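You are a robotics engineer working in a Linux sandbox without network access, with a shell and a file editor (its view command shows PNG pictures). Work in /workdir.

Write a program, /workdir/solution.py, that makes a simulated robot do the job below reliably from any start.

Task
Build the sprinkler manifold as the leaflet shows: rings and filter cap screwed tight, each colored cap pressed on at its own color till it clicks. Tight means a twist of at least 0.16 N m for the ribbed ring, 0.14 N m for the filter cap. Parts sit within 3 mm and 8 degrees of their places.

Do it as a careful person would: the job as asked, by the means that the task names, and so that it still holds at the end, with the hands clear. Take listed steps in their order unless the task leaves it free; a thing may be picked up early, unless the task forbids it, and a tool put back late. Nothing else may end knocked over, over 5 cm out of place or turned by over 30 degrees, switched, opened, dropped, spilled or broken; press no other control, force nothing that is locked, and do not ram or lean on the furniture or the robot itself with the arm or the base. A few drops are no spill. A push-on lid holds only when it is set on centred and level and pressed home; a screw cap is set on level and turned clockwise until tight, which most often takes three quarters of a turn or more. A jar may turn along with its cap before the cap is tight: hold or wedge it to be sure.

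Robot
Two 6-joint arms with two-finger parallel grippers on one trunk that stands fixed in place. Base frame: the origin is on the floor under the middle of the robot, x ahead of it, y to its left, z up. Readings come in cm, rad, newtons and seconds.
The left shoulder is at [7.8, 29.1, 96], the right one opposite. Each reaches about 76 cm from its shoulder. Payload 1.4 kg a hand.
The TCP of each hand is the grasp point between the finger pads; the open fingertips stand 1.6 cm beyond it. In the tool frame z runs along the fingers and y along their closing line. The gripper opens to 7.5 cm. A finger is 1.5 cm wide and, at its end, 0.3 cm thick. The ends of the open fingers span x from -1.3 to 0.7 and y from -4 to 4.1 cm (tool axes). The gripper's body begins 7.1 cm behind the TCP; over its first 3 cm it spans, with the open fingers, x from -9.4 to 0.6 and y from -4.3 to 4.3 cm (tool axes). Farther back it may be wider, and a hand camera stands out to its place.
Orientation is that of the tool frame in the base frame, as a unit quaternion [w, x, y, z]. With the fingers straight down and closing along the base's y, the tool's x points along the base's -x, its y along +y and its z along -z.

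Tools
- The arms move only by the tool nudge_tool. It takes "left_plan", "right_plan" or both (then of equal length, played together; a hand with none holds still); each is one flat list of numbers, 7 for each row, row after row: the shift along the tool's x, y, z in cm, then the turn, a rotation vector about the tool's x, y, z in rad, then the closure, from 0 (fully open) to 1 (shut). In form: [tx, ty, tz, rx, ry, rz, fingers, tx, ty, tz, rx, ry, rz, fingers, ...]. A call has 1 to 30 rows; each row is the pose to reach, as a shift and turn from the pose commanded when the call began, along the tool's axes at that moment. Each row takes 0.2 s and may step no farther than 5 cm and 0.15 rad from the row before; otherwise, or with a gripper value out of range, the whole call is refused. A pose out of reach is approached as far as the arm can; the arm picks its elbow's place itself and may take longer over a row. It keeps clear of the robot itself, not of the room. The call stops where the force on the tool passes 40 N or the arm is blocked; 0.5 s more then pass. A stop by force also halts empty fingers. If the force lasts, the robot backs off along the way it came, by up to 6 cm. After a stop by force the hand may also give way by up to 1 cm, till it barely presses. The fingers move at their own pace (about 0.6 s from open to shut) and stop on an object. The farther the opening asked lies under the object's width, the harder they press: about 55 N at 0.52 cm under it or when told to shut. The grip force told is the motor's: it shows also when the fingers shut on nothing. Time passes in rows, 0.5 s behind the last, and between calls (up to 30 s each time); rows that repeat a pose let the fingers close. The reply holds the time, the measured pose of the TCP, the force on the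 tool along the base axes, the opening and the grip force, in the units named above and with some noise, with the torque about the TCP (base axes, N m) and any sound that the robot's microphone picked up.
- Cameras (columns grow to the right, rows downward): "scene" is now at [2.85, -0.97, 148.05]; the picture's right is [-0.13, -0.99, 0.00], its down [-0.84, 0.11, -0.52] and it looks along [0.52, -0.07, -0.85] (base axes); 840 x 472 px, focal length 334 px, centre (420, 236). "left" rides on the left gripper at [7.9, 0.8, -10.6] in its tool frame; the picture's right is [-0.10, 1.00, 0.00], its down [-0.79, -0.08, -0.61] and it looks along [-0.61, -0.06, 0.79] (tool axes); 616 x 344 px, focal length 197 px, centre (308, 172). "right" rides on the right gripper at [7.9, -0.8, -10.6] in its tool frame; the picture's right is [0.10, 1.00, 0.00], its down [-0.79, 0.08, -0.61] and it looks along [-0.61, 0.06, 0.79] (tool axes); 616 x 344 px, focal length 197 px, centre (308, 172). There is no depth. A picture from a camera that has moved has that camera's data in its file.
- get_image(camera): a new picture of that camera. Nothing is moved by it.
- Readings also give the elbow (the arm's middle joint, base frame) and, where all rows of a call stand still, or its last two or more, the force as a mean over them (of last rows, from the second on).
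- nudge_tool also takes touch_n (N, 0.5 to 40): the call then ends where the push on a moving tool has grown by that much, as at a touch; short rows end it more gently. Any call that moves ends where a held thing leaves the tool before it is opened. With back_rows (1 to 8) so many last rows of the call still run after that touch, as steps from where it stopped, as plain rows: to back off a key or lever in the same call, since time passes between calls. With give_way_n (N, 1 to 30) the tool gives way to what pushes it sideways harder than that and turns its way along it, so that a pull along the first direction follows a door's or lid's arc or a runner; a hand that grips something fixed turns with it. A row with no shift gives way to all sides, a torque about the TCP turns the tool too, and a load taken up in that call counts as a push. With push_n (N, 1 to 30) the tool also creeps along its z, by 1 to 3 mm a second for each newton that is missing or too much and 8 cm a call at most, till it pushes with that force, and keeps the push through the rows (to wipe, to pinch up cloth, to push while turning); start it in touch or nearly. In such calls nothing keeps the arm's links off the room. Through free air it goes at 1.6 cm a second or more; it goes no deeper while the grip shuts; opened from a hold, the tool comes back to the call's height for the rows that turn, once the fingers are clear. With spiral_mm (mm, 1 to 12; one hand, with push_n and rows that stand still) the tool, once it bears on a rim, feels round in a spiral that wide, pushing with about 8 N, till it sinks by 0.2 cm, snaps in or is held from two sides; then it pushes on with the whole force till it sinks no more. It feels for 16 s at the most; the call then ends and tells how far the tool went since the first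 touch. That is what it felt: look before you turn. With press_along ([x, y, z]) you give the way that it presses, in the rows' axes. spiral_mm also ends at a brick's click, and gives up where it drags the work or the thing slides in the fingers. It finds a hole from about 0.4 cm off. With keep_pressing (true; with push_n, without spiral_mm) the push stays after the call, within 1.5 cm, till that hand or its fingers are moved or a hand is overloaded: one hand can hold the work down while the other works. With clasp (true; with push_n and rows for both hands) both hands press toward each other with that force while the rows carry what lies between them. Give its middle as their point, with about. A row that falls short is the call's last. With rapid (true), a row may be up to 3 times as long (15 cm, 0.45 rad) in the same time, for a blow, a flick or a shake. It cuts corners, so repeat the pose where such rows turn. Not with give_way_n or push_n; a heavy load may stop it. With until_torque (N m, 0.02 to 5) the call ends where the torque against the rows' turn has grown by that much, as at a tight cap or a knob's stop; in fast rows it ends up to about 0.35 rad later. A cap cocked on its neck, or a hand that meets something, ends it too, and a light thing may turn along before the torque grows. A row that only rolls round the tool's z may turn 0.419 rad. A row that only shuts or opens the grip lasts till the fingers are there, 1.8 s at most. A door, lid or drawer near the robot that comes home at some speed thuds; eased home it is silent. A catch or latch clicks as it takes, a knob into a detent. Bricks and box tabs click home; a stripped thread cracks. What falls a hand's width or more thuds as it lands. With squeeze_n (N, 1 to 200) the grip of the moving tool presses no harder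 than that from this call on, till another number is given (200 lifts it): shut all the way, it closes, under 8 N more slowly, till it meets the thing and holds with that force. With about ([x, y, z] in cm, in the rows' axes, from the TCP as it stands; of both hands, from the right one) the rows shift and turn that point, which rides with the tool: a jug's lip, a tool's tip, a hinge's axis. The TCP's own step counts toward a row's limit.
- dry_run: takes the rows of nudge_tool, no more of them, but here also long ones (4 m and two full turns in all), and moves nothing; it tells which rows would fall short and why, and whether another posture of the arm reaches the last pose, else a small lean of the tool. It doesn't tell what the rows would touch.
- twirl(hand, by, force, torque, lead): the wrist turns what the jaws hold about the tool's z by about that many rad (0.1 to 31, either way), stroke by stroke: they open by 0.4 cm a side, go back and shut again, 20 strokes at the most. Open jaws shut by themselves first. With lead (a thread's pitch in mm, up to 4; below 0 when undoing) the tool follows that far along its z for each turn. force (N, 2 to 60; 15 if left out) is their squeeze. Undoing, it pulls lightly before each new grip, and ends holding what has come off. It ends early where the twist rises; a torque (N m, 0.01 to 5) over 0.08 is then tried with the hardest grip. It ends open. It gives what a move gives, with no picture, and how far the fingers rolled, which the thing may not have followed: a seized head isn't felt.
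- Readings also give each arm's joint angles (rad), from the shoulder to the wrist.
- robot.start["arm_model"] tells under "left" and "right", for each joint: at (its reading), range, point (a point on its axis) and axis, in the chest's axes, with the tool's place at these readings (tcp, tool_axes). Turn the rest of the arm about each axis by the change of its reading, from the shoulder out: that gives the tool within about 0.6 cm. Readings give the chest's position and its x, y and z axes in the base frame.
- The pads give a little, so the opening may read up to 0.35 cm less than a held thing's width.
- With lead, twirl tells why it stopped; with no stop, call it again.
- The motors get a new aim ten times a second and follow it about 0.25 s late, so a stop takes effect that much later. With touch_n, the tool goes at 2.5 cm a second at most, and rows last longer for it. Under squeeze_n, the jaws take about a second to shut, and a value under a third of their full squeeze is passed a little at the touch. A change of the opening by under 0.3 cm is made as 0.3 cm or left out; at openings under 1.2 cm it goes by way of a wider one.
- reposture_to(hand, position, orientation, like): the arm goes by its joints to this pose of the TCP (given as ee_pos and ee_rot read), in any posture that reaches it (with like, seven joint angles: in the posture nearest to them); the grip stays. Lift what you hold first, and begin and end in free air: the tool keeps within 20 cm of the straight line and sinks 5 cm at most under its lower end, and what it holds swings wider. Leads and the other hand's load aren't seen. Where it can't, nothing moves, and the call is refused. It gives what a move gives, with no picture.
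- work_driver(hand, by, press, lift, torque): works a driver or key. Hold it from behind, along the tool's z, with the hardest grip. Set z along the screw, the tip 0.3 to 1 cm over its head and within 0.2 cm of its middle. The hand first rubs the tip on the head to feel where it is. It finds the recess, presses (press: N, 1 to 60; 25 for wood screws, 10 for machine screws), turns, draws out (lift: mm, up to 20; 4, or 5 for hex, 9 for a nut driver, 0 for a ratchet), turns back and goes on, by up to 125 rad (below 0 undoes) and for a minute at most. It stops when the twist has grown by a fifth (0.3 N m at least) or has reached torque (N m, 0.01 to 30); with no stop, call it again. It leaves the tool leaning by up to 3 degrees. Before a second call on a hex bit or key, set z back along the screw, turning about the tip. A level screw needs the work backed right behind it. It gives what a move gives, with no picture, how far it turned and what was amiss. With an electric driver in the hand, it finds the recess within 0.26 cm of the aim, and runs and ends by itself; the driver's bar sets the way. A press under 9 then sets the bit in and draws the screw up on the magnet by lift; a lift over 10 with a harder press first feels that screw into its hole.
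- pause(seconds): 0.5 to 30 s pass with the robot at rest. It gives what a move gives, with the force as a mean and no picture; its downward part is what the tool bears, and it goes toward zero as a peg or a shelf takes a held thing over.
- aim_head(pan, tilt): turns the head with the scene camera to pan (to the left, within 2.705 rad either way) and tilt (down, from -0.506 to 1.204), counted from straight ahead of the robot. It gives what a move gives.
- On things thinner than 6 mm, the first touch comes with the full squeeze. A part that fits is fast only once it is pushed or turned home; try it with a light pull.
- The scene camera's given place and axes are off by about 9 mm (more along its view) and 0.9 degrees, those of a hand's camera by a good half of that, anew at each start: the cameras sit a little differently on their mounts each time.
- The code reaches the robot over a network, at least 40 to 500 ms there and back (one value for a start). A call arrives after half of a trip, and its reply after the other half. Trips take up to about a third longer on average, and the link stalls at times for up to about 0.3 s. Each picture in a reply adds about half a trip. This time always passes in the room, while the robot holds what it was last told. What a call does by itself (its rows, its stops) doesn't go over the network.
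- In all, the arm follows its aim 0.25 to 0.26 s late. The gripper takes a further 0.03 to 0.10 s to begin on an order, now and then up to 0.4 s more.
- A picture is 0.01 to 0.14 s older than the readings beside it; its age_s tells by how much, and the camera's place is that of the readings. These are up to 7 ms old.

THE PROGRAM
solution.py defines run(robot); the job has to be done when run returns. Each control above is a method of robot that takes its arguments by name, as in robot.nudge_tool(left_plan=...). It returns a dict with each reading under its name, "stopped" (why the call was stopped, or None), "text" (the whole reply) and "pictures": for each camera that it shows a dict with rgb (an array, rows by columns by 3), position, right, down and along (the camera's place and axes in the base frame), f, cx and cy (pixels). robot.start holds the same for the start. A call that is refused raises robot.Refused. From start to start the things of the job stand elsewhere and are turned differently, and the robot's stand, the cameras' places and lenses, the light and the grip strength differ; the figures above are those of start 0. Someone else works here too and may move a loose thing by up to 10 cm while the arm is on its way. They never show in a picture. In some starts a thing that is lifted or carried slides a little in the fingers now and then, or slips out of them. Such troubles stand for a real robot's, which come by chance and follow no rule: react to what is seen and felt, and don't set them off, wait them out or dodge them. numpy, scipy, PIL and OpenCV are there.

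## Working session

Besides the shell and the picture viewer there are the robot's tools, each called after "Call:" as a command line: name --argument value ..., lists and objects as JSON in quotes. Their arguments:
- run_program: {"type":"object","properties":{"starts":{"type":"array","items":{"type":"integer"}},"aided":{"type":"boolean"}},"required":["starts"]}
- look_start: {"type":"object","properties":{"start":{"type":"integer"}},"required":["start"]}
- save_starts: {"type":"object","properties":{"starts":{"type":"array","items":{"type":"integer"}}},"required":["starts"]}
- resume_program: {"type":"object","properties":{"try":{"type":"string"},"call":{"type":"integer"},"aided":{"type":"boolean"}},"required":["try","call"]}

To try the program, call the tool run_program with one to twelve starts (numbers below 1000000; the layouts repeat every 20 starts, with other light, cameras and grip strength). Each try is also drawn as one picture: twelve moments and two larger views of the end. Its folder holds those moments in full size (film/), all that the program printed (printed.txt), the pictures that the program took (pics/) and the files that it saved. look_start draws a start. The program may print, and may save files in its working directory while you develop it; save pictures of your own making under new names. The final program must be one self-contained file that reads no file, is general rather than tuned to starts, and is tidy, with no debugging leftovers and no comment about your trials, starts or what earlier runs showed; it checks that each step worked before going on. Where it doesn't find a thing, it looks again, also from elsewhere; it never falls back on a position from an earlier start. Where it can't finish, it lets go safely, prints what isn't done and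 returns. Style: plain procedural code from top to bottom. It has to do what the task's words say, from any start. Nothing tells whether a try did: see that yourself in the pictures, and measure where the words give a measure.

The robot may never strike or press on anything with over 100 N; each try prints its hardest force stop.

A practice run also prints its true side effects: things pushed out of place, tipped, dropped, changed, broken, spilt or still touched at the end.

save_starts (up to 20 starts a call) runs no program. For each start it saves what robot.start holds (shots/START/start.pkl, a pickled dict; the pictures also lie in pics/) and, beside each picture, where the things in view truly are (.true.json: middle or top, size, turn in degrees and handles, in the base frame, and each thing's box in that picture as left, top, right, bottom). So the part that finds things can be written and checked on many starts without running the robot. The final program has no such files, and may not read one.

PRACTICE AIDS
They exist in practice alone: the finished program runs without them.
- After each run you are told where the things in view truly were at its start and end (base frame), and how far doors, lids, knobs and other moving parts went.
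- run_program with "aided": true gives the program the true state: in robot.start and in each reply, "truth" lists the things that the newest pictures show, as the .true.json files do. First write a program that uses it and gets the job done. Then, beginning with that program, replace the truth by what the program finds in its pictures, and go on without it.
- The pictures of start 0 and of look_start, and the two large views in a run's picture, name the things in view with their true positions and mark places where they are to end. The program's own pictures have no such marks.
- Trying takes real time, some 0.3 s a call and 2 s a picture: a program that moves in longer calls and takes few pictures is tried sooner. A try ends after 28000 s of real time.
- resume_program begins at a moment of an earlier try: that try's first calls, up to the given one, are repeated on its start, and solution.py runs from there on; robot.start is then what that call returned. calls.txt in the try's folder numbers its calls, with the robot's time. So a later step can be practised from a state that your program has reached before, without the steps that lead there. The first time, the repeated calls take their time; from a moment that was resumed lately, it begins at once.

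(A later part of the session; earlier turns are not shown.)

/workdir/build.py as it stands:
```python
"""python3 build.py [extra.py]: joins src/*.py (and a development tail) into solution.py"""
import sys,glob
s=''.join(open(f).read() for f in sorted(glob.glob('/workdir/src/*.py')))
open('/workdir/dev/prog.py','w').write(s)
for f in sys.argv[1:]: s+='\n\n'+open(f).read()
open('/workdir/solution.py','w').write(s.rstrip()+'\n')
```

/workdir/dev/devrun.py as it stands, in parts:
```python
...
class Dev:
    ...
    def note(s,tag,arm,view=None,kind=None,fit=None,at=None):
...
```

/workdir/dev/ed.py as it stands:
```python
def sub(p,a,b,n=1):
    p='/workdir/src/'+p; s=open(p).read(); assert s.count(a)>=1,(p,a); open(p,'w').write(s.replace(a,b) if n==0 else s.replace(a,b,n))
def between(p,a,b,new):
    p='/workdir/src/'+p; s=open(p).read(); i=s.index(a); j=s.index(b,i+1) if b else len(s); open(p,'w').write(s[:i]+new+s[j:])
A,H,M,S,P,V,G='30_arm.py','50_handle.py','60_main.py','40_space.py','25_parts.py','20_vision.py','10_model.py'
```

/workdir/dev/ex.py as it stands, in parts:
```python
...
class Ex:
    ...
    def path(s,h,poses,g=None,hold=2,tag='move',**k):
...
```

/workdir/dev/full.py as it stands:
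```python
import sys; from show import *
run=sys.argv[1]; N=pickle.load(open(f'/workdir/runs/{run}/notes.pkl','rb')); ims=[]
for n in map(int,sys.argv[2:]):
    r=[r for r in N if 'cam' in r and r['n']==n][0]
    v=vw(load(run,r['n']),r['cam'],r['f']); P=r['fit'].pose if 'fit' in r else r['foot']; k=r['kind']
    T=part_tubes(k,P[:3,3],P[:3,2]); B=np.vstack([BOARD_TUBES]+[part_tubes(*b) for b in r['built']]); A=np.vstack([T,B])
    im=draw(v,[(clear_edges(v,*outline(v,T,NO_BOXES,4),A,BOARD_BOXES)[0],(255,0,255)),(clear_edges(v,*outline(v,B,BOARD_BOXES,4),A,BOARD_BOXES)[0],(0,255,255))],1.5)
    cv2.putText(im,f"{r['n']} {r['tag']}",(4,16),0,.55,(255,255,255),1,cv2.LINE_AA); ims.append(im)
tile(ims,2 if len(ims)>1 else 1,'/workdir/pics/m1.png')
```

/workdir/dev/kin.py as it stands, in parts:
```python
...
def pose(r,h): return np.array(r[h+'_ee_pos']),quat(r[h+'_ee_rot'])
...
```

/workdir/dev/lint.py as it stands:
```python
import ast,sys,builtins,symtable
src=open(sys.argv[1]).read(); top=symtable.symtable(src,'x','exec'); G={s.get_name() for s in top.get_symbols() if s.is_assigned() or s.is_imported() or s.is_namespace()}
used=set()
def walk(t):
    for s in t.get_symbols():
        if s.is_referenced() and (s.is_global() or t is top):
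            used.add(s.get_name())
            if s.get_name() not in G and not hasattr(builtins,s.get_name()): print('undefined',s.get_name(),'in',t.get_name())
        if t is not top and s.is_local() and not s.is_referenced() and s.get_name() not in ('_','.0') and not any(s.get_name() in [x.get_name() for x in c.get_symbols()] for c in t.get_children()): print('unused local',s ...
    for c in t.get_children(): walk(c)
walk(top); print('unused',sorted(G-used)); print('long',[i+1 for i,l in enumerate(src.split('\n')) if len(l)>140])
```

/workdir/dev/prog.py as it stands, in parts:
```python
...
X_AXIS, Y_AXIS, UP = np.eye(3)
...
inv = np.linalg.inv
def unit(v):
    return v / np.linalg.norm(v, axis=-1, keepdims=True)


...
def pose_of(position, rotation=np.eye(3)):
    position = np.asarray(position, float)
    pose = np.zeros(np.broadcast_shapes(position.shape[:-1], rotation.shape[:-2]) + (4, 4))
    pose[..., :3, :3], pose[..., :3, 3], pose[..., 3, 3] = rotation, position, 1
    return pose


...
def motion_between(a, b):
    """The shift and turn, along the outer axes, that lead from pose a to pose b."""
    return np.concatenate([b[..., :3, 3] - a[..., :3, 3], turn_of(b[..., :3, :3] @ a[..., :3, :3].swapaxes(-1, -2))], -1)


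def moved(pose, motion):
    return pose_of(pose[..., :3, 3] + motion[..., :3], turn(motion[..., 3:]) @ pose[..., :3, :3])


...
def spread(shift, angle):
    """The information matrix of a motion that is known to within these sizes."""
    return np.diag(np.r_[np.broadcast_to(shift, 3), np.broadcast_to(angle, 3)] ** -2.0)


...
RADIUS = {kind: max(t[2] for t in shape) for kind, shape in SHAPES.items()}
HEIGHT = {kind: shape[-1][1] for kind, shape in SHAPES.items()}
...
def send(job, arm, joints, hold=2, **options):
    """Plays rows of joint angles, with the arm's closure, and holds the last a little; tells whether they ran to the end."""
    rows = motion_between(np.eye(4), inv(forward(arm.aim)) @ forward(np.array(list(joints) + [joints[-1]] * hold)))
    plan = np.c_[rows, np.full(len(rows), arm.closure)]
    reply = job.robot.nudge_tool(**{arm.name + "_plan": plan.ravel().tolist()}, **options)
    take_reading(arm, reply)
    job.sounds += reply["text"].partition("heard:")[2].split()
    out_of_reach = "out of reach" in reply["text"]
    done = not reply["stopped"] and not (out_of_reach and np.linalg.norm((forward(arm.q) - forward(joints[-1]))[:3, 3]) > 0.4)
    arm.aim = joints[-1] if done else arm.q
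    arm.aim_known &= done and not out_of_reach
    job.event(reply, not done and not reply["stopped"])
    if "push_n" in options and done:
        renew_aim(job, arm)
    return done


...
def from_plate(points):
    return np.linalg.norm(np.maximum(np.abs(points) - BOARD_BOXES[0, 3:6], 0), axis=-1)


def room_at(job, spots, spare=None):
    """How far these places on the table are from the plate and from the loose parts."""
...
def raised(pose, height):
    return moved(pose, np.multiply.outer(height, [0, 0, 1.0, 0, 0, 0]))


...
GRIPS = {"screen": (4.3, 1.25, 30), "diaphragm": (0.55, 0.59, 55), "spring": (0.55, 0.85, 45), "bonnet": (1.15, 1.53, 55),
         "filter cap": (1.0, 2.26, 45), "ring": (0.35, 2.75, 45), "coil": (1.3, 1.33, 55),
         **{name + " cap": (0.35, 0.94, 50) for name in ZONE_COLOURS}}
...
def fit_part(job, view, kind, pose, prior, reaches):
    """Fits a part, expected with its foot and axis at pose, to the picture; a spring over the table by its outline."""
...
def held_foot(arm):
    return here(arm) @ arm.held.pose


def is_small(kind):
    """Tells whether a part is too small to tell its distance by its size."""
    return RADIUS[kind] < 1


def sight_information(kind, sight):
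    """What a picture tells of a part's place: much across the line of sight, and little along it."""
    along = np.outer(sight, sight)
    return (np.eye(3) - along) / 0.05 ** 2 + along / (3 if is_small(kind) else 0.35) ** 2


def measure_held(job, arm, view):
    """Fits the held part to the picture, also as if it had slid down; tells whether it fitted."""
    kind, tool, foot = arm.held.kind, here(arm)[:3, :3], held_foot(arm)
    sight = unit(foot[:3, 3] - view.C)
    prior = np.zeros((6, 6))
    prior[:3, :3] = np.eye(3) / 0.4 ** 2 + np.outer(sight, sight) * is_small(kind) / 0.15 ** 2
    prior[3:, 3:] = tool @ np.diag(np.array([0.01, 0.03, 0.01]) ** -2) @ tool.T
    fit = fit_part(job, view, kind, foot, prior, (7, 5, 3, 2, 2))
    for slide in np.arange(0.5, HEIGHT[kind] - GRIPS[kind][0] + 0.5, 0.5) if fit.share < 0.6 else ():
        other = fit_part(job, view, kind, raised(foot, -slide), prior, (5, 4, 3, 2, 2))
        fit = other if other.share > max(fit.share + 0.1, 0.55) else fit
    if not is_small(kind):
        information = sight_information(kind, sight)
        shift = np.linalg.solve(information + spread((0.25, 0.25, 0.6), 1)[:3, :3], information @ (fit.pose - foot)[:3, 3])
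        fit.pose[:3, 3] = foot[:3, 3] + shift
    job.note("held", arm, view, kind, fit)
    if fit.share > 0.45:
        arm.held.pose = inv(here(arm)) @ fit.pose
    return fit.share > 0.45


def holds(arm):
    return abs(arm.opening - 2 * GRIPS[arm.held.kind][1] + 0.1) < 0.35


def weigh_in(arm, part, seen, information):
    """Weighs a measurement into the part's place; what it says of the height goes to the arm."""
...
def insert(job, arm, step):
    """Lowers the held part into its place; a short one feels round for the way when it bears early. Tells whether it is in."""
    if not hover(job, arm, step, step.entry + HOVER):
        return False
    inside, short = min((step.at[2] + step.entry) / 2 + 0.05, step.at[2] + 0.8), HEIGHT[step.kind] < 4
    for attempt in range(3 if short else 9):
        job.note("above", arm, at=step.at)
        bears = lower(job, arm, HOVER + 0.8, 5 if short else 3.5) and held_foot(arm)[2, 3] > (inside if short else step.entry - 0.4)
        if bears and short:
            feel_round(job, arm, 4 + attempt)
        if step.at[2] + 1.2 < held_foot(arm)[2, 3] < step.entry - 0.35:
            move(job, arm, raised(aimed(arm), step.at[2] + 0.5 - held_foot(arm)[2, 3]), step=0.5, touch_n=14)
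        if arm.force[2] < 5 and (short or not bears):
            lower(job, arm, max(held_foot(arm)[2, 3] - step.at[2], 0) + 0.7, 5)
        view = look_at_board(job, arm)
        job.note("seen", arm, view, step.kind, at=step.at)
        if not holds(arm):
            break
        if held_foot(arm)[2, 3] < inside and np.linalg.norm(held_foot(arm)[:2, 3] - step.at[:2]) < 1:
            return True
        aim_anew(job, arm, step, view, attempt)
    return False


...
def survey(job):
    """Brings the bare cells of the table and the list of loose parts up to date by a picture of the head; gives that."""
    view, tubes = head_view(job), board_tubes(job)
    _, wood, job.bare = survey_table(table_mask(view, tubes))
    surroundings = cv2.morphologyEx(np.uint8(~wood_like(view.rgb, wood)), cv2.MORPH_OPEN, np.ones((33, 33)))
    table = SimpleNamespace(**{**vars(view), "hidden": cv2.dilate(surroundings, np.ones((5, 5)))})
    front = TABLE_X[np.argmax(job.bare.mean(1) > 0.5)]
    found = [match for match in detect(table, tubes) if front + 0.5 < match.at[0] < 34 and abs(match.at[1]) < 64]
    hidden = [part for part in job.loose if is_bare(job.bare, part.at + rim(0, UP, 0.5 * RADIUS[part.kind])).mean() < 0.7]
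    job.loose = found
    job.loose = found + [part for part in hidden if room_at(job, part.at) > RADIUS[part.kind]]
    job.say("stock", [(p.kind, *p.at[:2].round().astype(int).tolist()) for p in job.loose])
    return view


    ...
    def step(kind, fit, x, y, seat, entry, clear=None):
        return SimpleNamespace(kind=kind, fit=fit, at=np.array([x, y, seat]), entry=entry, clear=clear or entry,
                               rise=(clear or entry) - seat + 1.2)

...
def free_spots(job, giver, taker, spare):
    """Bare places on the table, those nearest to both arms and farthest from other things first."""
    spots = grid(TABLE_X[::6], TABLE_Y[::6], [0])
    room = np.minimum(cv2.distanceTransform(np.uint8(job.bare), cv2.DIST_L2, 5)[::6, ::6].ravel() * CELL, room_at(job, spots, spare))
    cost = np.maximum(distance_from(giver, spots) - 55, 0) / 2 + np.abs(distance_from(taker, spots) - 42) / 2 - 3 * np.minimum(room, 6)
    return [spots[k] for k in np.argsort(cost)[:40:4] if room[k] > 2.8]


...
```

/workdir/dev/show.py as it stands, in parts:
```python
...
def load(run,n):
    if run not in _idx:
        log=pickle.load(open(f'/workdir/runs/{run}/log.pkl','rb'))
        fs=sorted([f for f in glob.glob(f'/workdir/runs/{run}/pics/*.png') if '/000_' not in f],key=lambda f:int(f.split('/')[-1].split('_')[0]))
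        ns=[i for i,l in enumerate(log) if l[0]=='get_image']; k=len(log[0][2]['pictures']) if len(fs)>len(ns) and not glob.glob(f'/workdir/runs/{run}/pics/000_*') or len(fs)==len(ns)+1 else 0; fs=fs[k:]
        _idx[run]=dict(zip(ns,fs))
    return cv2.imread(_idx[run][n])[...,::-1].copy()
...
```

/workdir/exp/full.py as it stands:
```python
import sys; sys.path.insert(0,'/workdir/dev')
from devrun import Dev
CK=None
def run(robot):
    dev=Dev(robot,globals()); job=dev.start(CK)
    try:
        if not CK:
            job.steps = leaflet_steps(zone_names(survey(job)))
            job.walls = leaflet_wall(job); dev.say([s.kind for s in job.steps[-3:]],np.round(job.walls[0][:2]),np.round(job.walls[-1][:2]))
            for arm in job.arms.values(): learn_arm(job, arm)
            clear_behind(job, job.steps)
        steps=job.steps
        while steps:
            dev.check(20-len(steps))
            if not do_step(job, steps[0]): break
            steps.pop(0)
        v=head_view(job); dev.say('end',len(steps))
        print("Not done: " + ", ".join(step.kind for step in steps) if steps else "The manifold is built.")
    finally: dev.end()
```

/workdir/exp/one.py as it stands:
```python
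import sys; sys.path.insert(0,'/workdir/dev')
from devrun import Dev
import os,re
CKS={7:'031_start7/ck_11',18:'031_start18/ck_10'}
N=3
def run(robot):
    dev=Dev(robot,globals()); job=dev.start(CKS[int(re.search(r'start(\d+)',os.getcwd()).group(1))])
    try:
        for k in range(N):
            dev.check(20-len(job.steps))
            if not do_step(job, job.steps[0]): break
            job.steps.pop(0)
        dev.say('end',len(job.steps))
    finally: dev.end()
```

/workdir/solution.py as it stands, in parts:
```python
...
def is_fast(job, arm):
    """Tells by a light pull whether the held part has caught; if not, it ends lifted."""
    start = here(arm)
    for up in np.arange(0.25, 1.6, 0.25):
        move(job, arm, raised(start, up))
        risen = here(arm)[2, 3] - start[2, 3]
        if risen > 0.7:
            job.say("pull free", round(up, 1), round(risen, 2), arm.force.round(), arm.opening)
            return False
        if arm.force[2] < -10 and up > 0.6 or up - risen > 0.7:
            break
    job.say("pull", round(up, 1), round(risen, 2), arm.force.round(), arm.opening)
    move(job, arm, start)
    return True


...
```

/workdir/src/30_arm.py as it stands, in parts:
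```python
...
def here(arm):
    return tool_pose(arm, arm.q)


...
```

```bash
cd /workdir/dev; cat > /tmp/ht.py <<'EOF'
import sys,glob,pickle; sys.path.insert(0,'/workdir/dev')
from prog import *
np.set_printoptions(precision=1,suppress=True,linewidth=200)
from collections import defaultdict
D=defaultdict(list)
for f in sorted(glob.glob('/workdir/runs/03[14]*/notes.pkl')+glob.glob('/workdir/runs/02[789]*/notes.pkl')):
    N=pickle.load(open(f,'rb')); prev=None
    for r in N:
        if r['tag']=='held' and 'truth' in r and r['fit'].share>0.45:
            fit=r['fit']; ang=lambda P: np.degrees(np.arccos(min(1,P[2,2])))
            T=r['truth']; z=T['foot_top_z'][0]-74
            if abs(z-fit.pose[2,3])>1: continue
            where='table' if from_plate(fit.pose[:3,3]*[1,1,0])>0 else 'hover' if prev!='seen' else 'rim'
            D[r['kind'].split()[-1] if r['kind']!='filter cap' else 'fcap',where].append((ang(r['foot']),ang(fit.pose),T['tilt'],np.degrees(np.linalg.norm(fit.motion[3:])),r['foot'][2,3]-z,fit.pose[2,3]-z))
        prev=r['tag']
for k in sorted(D):
    a=np.array(D[k]); print(k,len(a),'prior err',np.percentile(abs(a[:,0]-a[:,2]),[50,90,100]),'post err',np.percentile(abs(a[:,1]-a[:,2]),[50,90,100]),'true',np.percentile(a[:,2],[50,90,100]),'rot',np.percentile(a[:,3],[50,90,100]),'dz',(10*np.array([a[:,4].mean(),a[:,4].std(),a[:,5].mean(),a[:,5].std()])))
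EOF
python3 /tmp/ht.py
```

```text
('bonnet', 'hover') 44 prior err [0.4 0.8 1.8] post err [0.6 1.5 1.8] true [0. 1. 2.] rot [0.6 1.2 1.6] dz [0.7 0.6 0.6 0.7]
('bonnet', 'rim') 2 prior err [0.8 0.9 1. ] post err [0.9 1.2 1.2] true [3.  3.8 4. ] rot [0.6 1.  1.1] dz [1.6 1.2 1.5 1.4]
('bonnet', 'table') 89 prior err [0.1 0.6 1.9] post err [0.5 0.8 1.3] true [0. 1. 2.] rot [0.4 0.8 1.5] dz [0.6 0.9 0.8 1.1]
('cap', 'hover') 22 prior err [0.3 0.5 0.5] post err [0.3 0.5 0.6] true [0. 0. 1.] rot [0.1 0.2 0.4] dz [-1.3  0.8 -1.   1. ]
('cap', 'rim') 1 prior err [0.3 0.3 0.3] post err [0.3 0.3 0.3] true [1. 1. 1.] rot [0.1 0.1 0.1] dz [-4.   0.  -3.8  0. ]
('cap', 'table') 31 prior err [0.1 0.3 0.7] post err [0.1 0.4 0.7] true [0. 0. 1.] rot [0.1 0.2 0.4] dz [ 0.2  0.6 -0.5  0.8]
('coil', 'hover') 35 prior err [0.7 0.9 1.9] post err [0.7 2.5 3. ] true [1. 1. 2.] rot [1.1 3.5 3.9] dz [-0.3  1.   0.4  0.5]
('coil', 'rim') 8 prior err [4.2 5.2 5.8] post err [2.9 4.5 5.5] true [4.5 5.3 6. ] rot [1.1 2.  2.1] dz [1.3 0.4 1.7 0.9]
('coil', 'table') 51 prior err [0.2 0.7 5.9] post err [0.7 1.8 5.2] true [0. 1. 6.] rot [0.7 1.4 2.2] dz [0.8 1.  1.4 1. ]
('diaphragm', 'hover') 71 prior err [1.3 1.9 2.7] post err [1.1 1.8 2.8] true [2. 2. 3.] rot [0.4 1.1 1.4] dz [-0.4  1.1  0.1  1. ]
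('diaphragm', 'rim') 1 prior err [1.6 1.6 1.6] post err [0.3 0.3 0.3] true [2. 2. 2.] rot [1.5 1.5 1.5] dz [-0.8  0.  -0.9  0. ]
('diaphragm', 'table') 142 prior err [0.1 1.6 2.7] post err [1.4 2.2 2.9] true [0. 2. 3.] rot [1.5 2.3 2.9] dz [ 0.5  0.9 -0.7  2.4]
('fcap', 'hover') 3 prior err [0.3 0.8 0.9] post err [0.4 0.7 0.8] true [1. 1. 1.] rot [0.3 0.4 0.5] dz [0.5 0.8 0.4 0.8]
('fcap', 'table') 7 prior err [0.  0.1 0.2] post err [0.5 0.8 1.1] true [0. 0. 0.] rot [0.5 0.8 1.1] dz [-1.3  2.1 -0.2  2.1]
('ring', 'hover') 31 prior err [0.7 0.9 1.7] post err [0.6 0.8 1.8] true [1. 1. 2.] rot [0.2 0.7 3.3] dz [0.3 0.7 0.5 0.8]
('ring', 'table') 35 prior err [0.1 0.3 1.8] post err [0.5 1.5 1.9] true [0. 0. 2.] rot [0.7 1.6 1.9] dz [0.4 0.6 0.2 0.9]
('screen', 'hover') 29 prior err [0.6 1.5 1.9] post err [0.5 1.1 1.6] true [1. 2. 2.] rot [0.6 1.6 1.8] dz [0.5 1.7 0.4 1.2]
('screen', 'rim') 22 prior err [ 0.7  2.7 26.2] post err [ 0.6  1.  26.4] true [ 2.5  4.  37. ] rot [0.9 2.9 4.4] dz [0.7 1.6 1.2 2.1]
('screen', 'table') 36 prior err [0.2 0.9 1.8] post err [0.7 1.4 2. ] true [0. 1. 2.] rot [0.8 1.6 2.2] dz [0.2 1.  0.9 1.6]
('spring', 'table') 70 prior err [0.2 0.5 0.9] post err [0.2 0.7 2. ] true [0.  0.1 1. ] rot [0.2 0.5 2.6] dz [0.3 1.5 0.2 1.4]
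```

```bash
cd /workdir; python3 dev/summ.py 031_start19 031_start14 031_start16 | cut -c1-420; awk '$1>=495 && $1<=545' runs/031_start19/notes.txt | grep -vE "renew|stock" | cut -c1-175 | head -30
```

```text
## 031_start19
   Ll6 Lr6
   |0@30 TscrL1.0 down TscrR0.45 ..... P0.85 |1@127 TdiaR0.25 . P0.87 |2@164 TdiaR0.7 @ . P0.86 |3@196 TdiaL0.0 down TdiaR0.2 . P0.9
   |4@278 TsprR0.3 . P0.79 |5@321 TsprR0.2 . P0.75 |6@362 TsprR0.65 down TsprR0.2 @ . P0.73
   |7@431 TbonR0.35 . P0.9 |8@462 TbonL0.0 down TbonR0.25 . P0.81 |9@515 TbonL0.55 ! the held thing left the tool; the commanded pose  REC TbonR0.2 . P0.85
   |10@578 TfilL0.5 s13.3/4.35 P0.61 |11@638 TrinR0.3 REC down TrinR0.3 s13.7/5.37 P0.68 |12@765 TrinR0.25 s13.7/5.39 P0.7 |13@830 TrinR0.4 s14.2/5.48 P0.86
   |14@893 TcoiR0.2 . P0.9 |15@930 TcoiR0.15 . P0.93 |16@965 TcoiR0.5 . P0.91
   |17@998 TredR0.2 .  P0.97 |18@1039 TbluR0.15 .  P0.83 |19@1084 TyelR0.1 ..  P1.0 1150 end 0
## 031_start14
   Ll6 Lr6
   |0@30 TscrL0.35 . P0.94 |1@67 TdiaL0.25 . P0.79 |2@102 TdiaL0.0 down TdiaR0.0 REC TdiaR0.0 . P0.91 |3@206 TdiaL0.1 down TdiaR0.0 . P0.92
   |4@294 TsprR0.35 @ . P0.73 |5@353 TsprR0.0 . P0.51 |6@395 TsprR0.15 down TsprR0.0 @ . P0.51 LIKE0.69
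   |7@457 TbonL0.3 . P0.71 |8@491 TbonR0.25 . P0.88 |9@535 TbonL0.4 down TbonR0.0 . P0.83
   |10@591 TfilL0.2 s13.7/4.33 P0.77 |11@658 TrinR0.15 s13.8/5.38 P0.79 |12@725 TrinR0.05 s13.6/5.38 P0.77 |13@783 TrinR0.0 s13.3/5.38 P0.82
   |14@845 TcoiR0.1 . P0.95 |15@876 TcoiR0.0 . P0.93 |16@907 TcoiR0.1 . P0.97
   |17@943 TredR0.05 .  P0.98 |18@1004 TbluR0.0 REC TbluR0.0 .  P0.93 |19@1106 TyelR0.0 .  P1.0 1170 end 0
## 031_start16
   Ll6 Lr6
   |0@30 TscrR0.3 .. P0.96 |1@72 TdiaL0.1 down TdiaR0.3 . P0.8 |2@151 RAKE TdiaL0.9 down TdiaR0.2 . P0.83 |3@223 RAKE TdiaR0.9 down TdiaR0.2 . P0.82
   |4@304 TsprR0.2 @ . P0.71 |5@339 TsprR0.25 . P0.87 |6@373 TsprR0.8 down TsprR0.2 . P0.78
   |7@441 TbonR0.2 . P0.81 |8@474 TbonL0.4 down TbonR0.2 . P0.81 |9@542 TbonL0.9 down TbonR0.2 . P0.87
   |10@607 TfilL0.15 down TfilR0.3 REC TfilR0.3 s13.2/4.26 P0.75 |11@701 TrinR0.25 s13.6/5.47 P0.9 |12@766 TrinR0.2 s13.7/5.38 P0.76 |13@829 TrinR0.7 s13.6/5.39 P0.75
   |14@895 TcoiR0.15 . P0.93 |15@930 TcoiR0.1 . P0.83 |16@967 TcoiR0.35 . P0.83
   |17@1002 TredR0.1 .  P0.95 |18@1048 TbluR0.1 .  P1.0 |19@1099 TyelR0.1 .  P0.9 1155 end 0
495 held bonnet [ 1.48 -4.46  8.25] d [-0.02  0.    0.01] [ 0.   0.6 -0. ] 87 0.85 T [53.9, -18.8] 8.1 0
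504 above [-0.04 -0.    6.41] F [-3. -1. -1.] tilt 0.27
512 seen [-0.01 -0.02  5.72] F [2. 0. 9.] tilt 0.27 T [54.0, -18.7] 5.6 0
515 placed bonnet [ 1.69 -4.46  5.64] d [ 0.09 -0.07  0.  ] [-0. -0. -0.] 63 0.81 T [54.0, -18.8] 5.6 0
515 likeness 0.98
515 == checkpoint 9 t 770.0
515 stage bonnet [-17.  14.   0.] 2.45
516 take bonnet left [ 9.53 23.3   0.  ] 0.55
518 table bonnet [ 9.55 23.37  0.09] d [0.02 0.08 0.09] [ 0. -0.  0.] 123 0.97 T [62.0, 9.1] 0.0 0
521 table bonnet [ 9.41 23.4  -0.06] d [-0.18  0.05 -0.06] [ 0. -0. -0.] 161 0.96 T [62.0, 9.1] 0.0 0
523 table bonnet [ 9.36 23.42  0.07] d [-0.16  0.06  0.07] [-0.  0.  0.] 166 0.91 T [62.0, 9.1] 0.0 0
526 held bonnet [ 9.33 23.36  1.77] d [-0.07  0.04  0.05] [0.  0.3 0. ] 122 0.92 T [61.9, 9.1] 1.6 0
527 !! False stopped in row 17 (left hand): the held thing left the tool; the commanded pose is now the measured one 'stopped in row 17 (left hand): the held thing left the to
530 recover 0.99 None
532 take bonnet right [-15.52  13.5    0.  ] 0.2
534 table bonnet [-15.46  13.29   0.07] d [-0.02 -0.01  0.07] [ 0. -0. -0.] 121 1.0 T [37.0, -0.9] 0.0 0
539 table bonnet [-15.52  13.31   0.03] d [-0.08 -0.01  0.03] [ 0. -0. -0.] 132 0.99 T [37.0, -0.9] 0.0 0
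544 table bonnet [-15.56  13.34   0.03] d [-0.07  0.01  0.03] [ 0. -0. -0.] 139 1.0 T [37.0, -0.9] 0.0 0
```

```bash
cd /workdir; for r in 031_start14 031_start16 031_start19; do echo == $r; grep -vE "renew|stock" runs/$r/notes.txt | grep -B5 " recover " | cut -c1-170 ; done | grep -v "^5[12][0-9] .*bonnet" | head -50
```

```text
== 031_start14
126 down [-17.12  14.03  -0.01] F [-0. -0.  4.] tilt 0.05
129 take diaphragm right [-17.12  14.03  -0.  ] 0.0
131 table diaphragm [-17.36  13.85   0.72] d [-0.24 -0.19  0.72] [ 0. -0. -0.] 286 0.99 T [25.4, 4.7] 0.0 0
142 touch diaphragm -0.7 [-0. -1.  3.] -0.41 0.01
147 table diaphragm [-17.07  14.08   0.  ] d [0. 0. 0.] [0. 0. 0.] 0 0.0 T [24.8, -1.0] 0.0 0
147 recover 2.39 None
--
1017 touch blue cap -0.34 [ 1. -0.  9.] -0.08 0.01
1022 table blue cap [ -7.   -23.67  -0.02] d [ 0.08 -0.1  -0.02] [ 0. -0.  0.] 71 1.0
1027 table blue cap [ -7.01 -23.71  -0.04] d [ 0.01 -0.06 -0.04] [ 0. -0.  0.] 79 0.98
1032 table blue cap [ -7.02 -23.65  -0.03] d [ 0.01  0.04 -0.03] [ 0.  0. -0.] 81 1.0
1037 table blue cap [ -7.02 -23.64  -0.03] d [ 0.01  0.03 -0.03] [0. 0. 0.] 81 1.0
1037 recover 3.63 None
== 031_start16
619 table filter cap [-0.35 52.21 -0.04] d [ 0.04 -0.07 -0.04] [-0.  0.  0.] 129 0.86
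622 held filter cap [-0.01 52.15  1.94] d [0.06 0.01 0.07] [0.  0.4 0. ] 84 1.0
624 held filter cap [-18.31  27.53   1.92] d [ 0.01 -0.01 -0.01] [0.3 0.4 0. ] 84 1.0
629 down [-18.42  27.48  -0.09] F [ 2. -2.  7.] tilt 0.16
632 take filter cap right [-18.42  27.48  -0.  ] 0.3
634 recover 6.23 None
== 031_start19
527 !! False stopped in row 17 (left hand): the held thing left the tool; the commanded pose is now the measured one 'stopped in row 17 (left hand): the held thing left t
530 recover 0.99 None
--
665 held ring [ -0.96 -26.87   1.8 ] d [ 0.13 -0.03 -0.12] [-0.3 -0.5  0. ] 125 0.86 T [51.3, -41.2] 1.9 0
667 held ring [1.63 3.78 9.65] d [-0.07 -0.02  0.05] [ 0. -0.  0.] 133 0.94 T [54.0, -10.6] 9.6 1
678 landed [ 0.3  -0.31  6.99] F [ 4.  0. 12.] tilt 0.3 T [54.3, -10.4] 7.0 0
682 landed [ 0.39 -0.31  6.92] F [2. 1. 4.] tilt 0.32 T [54.4, -10.4] 6.8 2
687 landed [ 0.49 -0.22  6.96] F [-3. -2.  6.] tilt 0.36 T [54.4, -10.3] 6.8 3
687 recover 5.37 True
```

```bash
cd /workdir/dev; cat > /tmp/e3.py <<'EOF'
from ed import *
between(H,'def measure_held','def holds','''def measure_held(job, arm, view):
    """Fits the held part to the picture, also as if it had slid down; tells whether it fitted."""
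    kind, tool, foot = arm.held.kind, here(arm)[:3, :3], held_foot(arm)
    sight = unit(foot[:3, 3] - view.C)
    prior = np.zeros((6, 6))
    prior[:3, :3] = np.eye(3) / 0.4 ** 2 + np.outer(sight, sight) * is_small(kind) / 0.15 ** 2
    prior[3:, 3:] = tool @ np.diag(np.array([0.01, 0.03, 0.01]) ** -2) @ tool.T
    fit = fit_part(job, view, kind, foot, prior, (7, 5, 3, 2, 2))
    for slide in np.arange(0.5, HEIGHT[kind] - GRIPS[kind][0] + 0.5, 0.5) if fit.share < 0.6 else ():
        other = fit_part(job, view, kind, raised(foot, -slide), prior, (5, 4, 3, 2, 2))
        fit = other if other.share > max(fit.share + 0.1, 0.55) else fit
    # A picture tells distance and tilt only roughly, so small changes of these count in part.
    middle = pose_of(HEIGHT[kind] / 2 * UP)
    change, information = motion_between(foot @ middle, fit.pose @ middle), sight_information(kind, sight)
    if not is_small(kind):
        change[:3] = np.linalg.solve(information + spread((0.25, 0.25, 0.6), 1)[:3, :3], information @ change[:3])
    if np.linalg.norm(change[3:]) < 0.08:
        change[3:] *= 0.3
    fit.pose = moved(foot @ middle, change) @ inv(middle)
    job.note("held", arm, view, kind, fit)
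    if fit.share > 0.45:
        arm.held.pose = inv(here(arm)) @ fit.pose
    return fit.share > 0.45


''')
sub(H,'''    inside, short = min((step.at[2] + step.entry) / 2 + 0.05, step.at[2] + 0.8), HEIGHT[step.kind] < 4
''','''    inside, short = max((step.at[2] + step.entry) / 2 + 0.05, step.entry - 1.5), HEIGHT[step.kind] < 4
''')
EOF
PYTHONPATH=. python3 /tmp/e3.py; cd ..; awk '$1>=50 && $1<=130' runs/031_start19/notes.txt | grep -vE "renew|stock" | cut -c1-175 | head -40
```

```text
50 take screen right [-15.25  12.19   0.  ] 0.45
52 table screen [-14.84  11.95   0.07] d [-0.02 -0.11  0.07] [0. 0. 0.] 231 0.95 T [37.6, -2.4] 0.0 0
55 table screen [-14.85  11.89   0.06] d [-0.04 -0.09  0.06] [0.1 0.  0. ] 260 0.88 T [37.6, -2.4] 0.0 0
57 table screen [-14.91  11.88   0.08] d [-0.1  -0.05  0.08] [ 0.1  0.  -0. ] 282 0.9 T [37.6, -2.4] 0.0 0
60 held screen [-14.92  11.92   2.01] d [-0.09 -0.01  0.17] [ 0.8 -0.3  0. ] 215 0.83 T [37.6, -2.4] 1.9 0
62 held screen [ 1.21 12.95  7.27] d [-0.07 -0.06  0.04] [-0.1  0.3 -0. ] 202 0.82 T [53.7, -1.3] 7.2 1
69 above [-0.03 -0.03  6.46] F [1. 0. 0.] tilt 0.45
73 seen [ 0.04 -0.1   6.23] F [4. 3. 6.] tilt 0.45 T [54.1, -1.1] 6.2 0
73 held screen [ 1.64 13.18  6.24] d [-0.01 -0.02  0.01] [-0.2 -0.1 -0. ] 200 0.79 T [54.1, -1.1] 6.2 0
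73 anew -0.1 [ 0.13 -0.07  3.84]
80 above [ 0.07 -0.03  6.53] F [-4. -2. -1.] tilt 0.44
84 seen [ 0.08 -0.01  6.12] F [5. 3. 5.] tilt 0.44 T [54.0, -1.1] 6.2 1
84 held screen [ 1.53 13.18  6.23] d [-0.12 -0.09  0.11] [-0.6  0.7 -0. ] 197 0.79 T [54.0, -1.1] 6.2 1
84 anew -0.09 [ 0.01 -0.08  3.84]
91 above [0.04 0.11 6.54] F [-4. -2. -0.] tilt 0.46
95 seen [0.06 0.   6.13] F [5. 3. 5.] tilt 0.46 T [54.0, -1.0] 6.1 2
95 held screen [ 1.46 13.2   6.23] d [-0.15 -0.08  0.1 ] [-0.6  1.  -0. ] 209 0.84 T [54.0, -1.0] 6.1 2
95 anew -0.09 [-0.06 -0.06  3.84]
102 above [-0.03 -0.12  6.44] F [ 1.  1. -0.] tilt 0.48
106 seen [-0.07 -0.09  6.19] F [3. 2. 4.] tilt 0.48 T [53.9, -1.1] 6.2 1
106 held screen [ 1.45 13.17  6.27] d [-0.08 -0.05  0.08] [-0.1  0.2 -0. ] 195 0.78 T [53.9, -1.1] 6.2 1
106 anew -0.13 [-0.03 -0.06  3.84]
110 above [0.1  0.17 6.55] F [-1. -1. -0.] tilt 0.48
124 seen [0.12 0.08 2.18] F [-1. -1.  6.] tilt 0.48 T [54.1, -1.0] 2.2 1
127 placed screen [ 1.58 13.3   2.29] d [-0.02 -0.02 -0.01] [ 0.  0. -0.] 142 0.85 T [54.0, -1.0] 2.2 0
127 likeness 0.92
127 == checkpoint 1 t 206.7
127 take diaphragm right [-16.99  24.53   0.  ] 0.25
129 table diaphragm [-17.2   23.91   0.56] d [-0.18 -0.16  0.56] [0. 0. 0.] 279 1.0 T [35.3, 10.2] 0.0 0
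```

```bash
cd /workdir/dev; cat > /tmp/e4.py <<'EOF'
from ed import *
sub(A,'''    reply = job.robot.nudge_tool(**{arm.name + "_plan": plan.ravel().tolist()}, **options)
''','''    try:
        reply = job.robot.nudge_tool(**{arm.name + "_plan": plan.ravel().tolist()}, **options)
    except job.robot.Refused as refusal:
        print("A move was refused:", refusal)
        return False
''')
sub(M,'''for k in np.argsort(cost)[:40:4] if room[k] > 2.8]''','''for k in np.argsort(cost)[:40:4] if room[k] > 2.8] or [spots[room.argmax()]]''')
sub(M,'''    job.loose = found
    job.loose = found + [part for part in hidden if room_at(job, part.at) > RADIUS[part.kind]]''','''    job.loose = found
    job.loose += [part for part in hidden if room_at(job, part.at) > RADIUS[part.kind]]''')
EOF
PYTHONPATH=. python3 /tmp/e4.py; cd ..; sed -i "s/^CKS=.*/CKS={18:'031_start18\/ck_10',4:'031_start4\/ck_15'}/; s/^N=3/N=1/" exp/one.py; python3 build.py exp/one.py; python3 dev/lint.py dev/prog.py | grep -v "unused local"
```

```text
unused ['run']
long [1041, 1427, 1577]
```

Call:
resume_program --try "031_start18" --call 538 --aided true

```text
start 18: the program ran to its end; ended at 1045 s after 122 calls; force stops 0; side effects: none; picture: runs/035_start18/film.png
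truly, at the start (base frame, cm): valve diaphragm middle [31.9, 6.4, 74.8], turned -83.0 degrees; valve spring middle [59.6, 0.2, 74.8], turned 98.0 degrees; valve bonnet middle [49.8, 18.7, 75.3], turned 76.0 degrees; solenoid coil middle [68.6, -37.4, 75.5], turned 73.0 degrees; valve diaphragm middle [56.9, 16.0, 74.8], turned -93.0 degrees; valve spring middle [36.3, -0.9, 74.8], turned 46.0 degrees; valve bonnet middle [46.7, 9.9, 75.3], turned 175.0 degrees; solenoid coil middle [37.1, -22.9, 75.5], turned 53.0 degrees; valve diaphragm middle [37.8, 14.6, 74.8], turned -133.0 degrees; valve spring middle [36.0, -5.8, 74.8], turned 180.0 degrees; valve bonnet middle [41.7, 21.5, 75.3], turned 104.0 degrees; solenoid coil middle [32.7, -47.5, 75.5], turned 137.0 degrees; filter screen middle [56.1, 24.0, 76.8], turned -91.0 degrees; ribbed ring middle [42.1, -49.7, 74.7], turned -106.0 degrees; red zone cap middle [38.9, -32.8, 74.7], turned -103.0 degrees; ribbed ring middle [57.2, -46.9, 74.7], turned -105.0 degrees
truly, at the end (base frame, cm): valve bonnet middle [54.1, -32.4, 80.9], turned 8.0 degrees; valve bonnet middle [54.1, -15.0, 80.9], turned 149.0 degrees; solenoid coil middle [37.1, -22.9, 75.5], turned 53.0 degrees; valve bonnet middle [54.1, -23.7, 80.9], turned 55.0 degrees; solenoid coil middle [32.7, -47.5, 75.5], turned 137.0 degrees; filter screen middle [54.1, -6.0, 79.0], turned -122.0 degrees; ribbed ring middle [42.1, -49.7, 74.7], turned -106.0 degrees; blue zone cap middle [32.8, -41.2, 74.7], turned 99.0 degrees; yellow zone cap middle [33.4, -34.3, 74.7], turned -166.0 degrees; filter cap middle [54.0, -6.0, 80.8], turned 69.0 degrees; manifold leaflet middle [84.2, -11.0, 87.3], turned -76.0 degrees
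wall 254 cpu 3 t 1044.7
```

```bash
cd /workdir; grep -vE "renew|stock|table" runs/035_start18/notes.txt | cut -c1-170 | awk '/stroke/{s=s" "$3"/"$6; next} {if(s)print "   ",s; s=""; print} END{print "   ",s}'
```

```text
538 == checkpoint 10 t 797.4
538 stage filter cap [-12.5  24.5   0. ] 2.1044751817847875
539 take filter cap left [13.16 19.54  0.  ] 0.85
550 held filter cap [13.24 19.61  1.74] d [ 0.13 -0.13 -0.25] [0.7 1.9 0. ] 88 0.81
552 held filter cap [-12.64  24.67   2.35] d [-0.05  0.12  0.13] [-0.9 -1.2  0. ] 80 0.76
557 down [-12.3   24.37  -0.01] F [-2.  1.  3.] tilt 0.86
560 take filter cap right [-12.3   24.37  -0.  ] 0.35
571 held filter cap [-12.14  23.8    1.78] d [0.05 0.04 0.11] [-0.3  0.1  0. ] 76 0.81
573 held filter cap [ 1.53 13.71  9.15] d [ 0.   -0.   -0.01] [-0.3  0.1 -0. ] 75 0.85
586 landed [ 0.06 -0.03  6.26] F [5. 3. 5.] tilt 0.36
588 started [0.23 0.   6.14] F [-0. -1.  7.] tilt 0.36
592 pull free 1.0 0.9 [-3. -2. -1.] 4.26
600 held filter cap [ 1.76 13.41  6.27] d [-0.04 -0.01  0.03] [-0.6  1.  -0. ] 82 0.9
600 anew -0.17 [0.34 0.19 0.8 ]
613 landed [0.05 0.01 5.8 ] F [5. 2. 7.] tilt 0.36
617 landed [ 0.08 -0.01  5.68] F [5. 2. 6.] tilt 0.36
619 started [ 0.05 -0.1   5.61] F [-4. -3.  6.] tilt 0.36
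623 pull 1.0 0.27 [ -4.  -3. -11.] 4.26
     2.6/-0.04 4.6/0.05 6.5/-0.01 8.5/-0.07 10.4/0.01 12.4/0.03
654 !! False stopped in row 7 (right hand): the torque grew by the amount asked; the commanded pose is now the measured one 'stopped in row 7 (right hand): the torque gre
     13.0/0.49
660 placed filter cap [ 1.5  13.23  5.34] d [-0.1  -0.08  0.04] [-0. -0. -0.] 111 0.75
660 likeness 0.98
660 end 9
    
```

```bash
cd /workdir/dev; python3 - <<'EOF'
from ed import *
sub(H,'if arm.force[2] < -10 and up > 0.6 or up - risen > 0.7:','if up - risen > (0.45 if arm.force[2] < -10 else 0.7):')
EOF
cd ..; python3 build.py exp/full.py; grep -n "^CK" solution.py; df -h /workdir | tail -1; du -sh runs
```

```text
1673:CK=None
/dev/vda        252G  4.0G   78G   5% /
2.3G	runs
```

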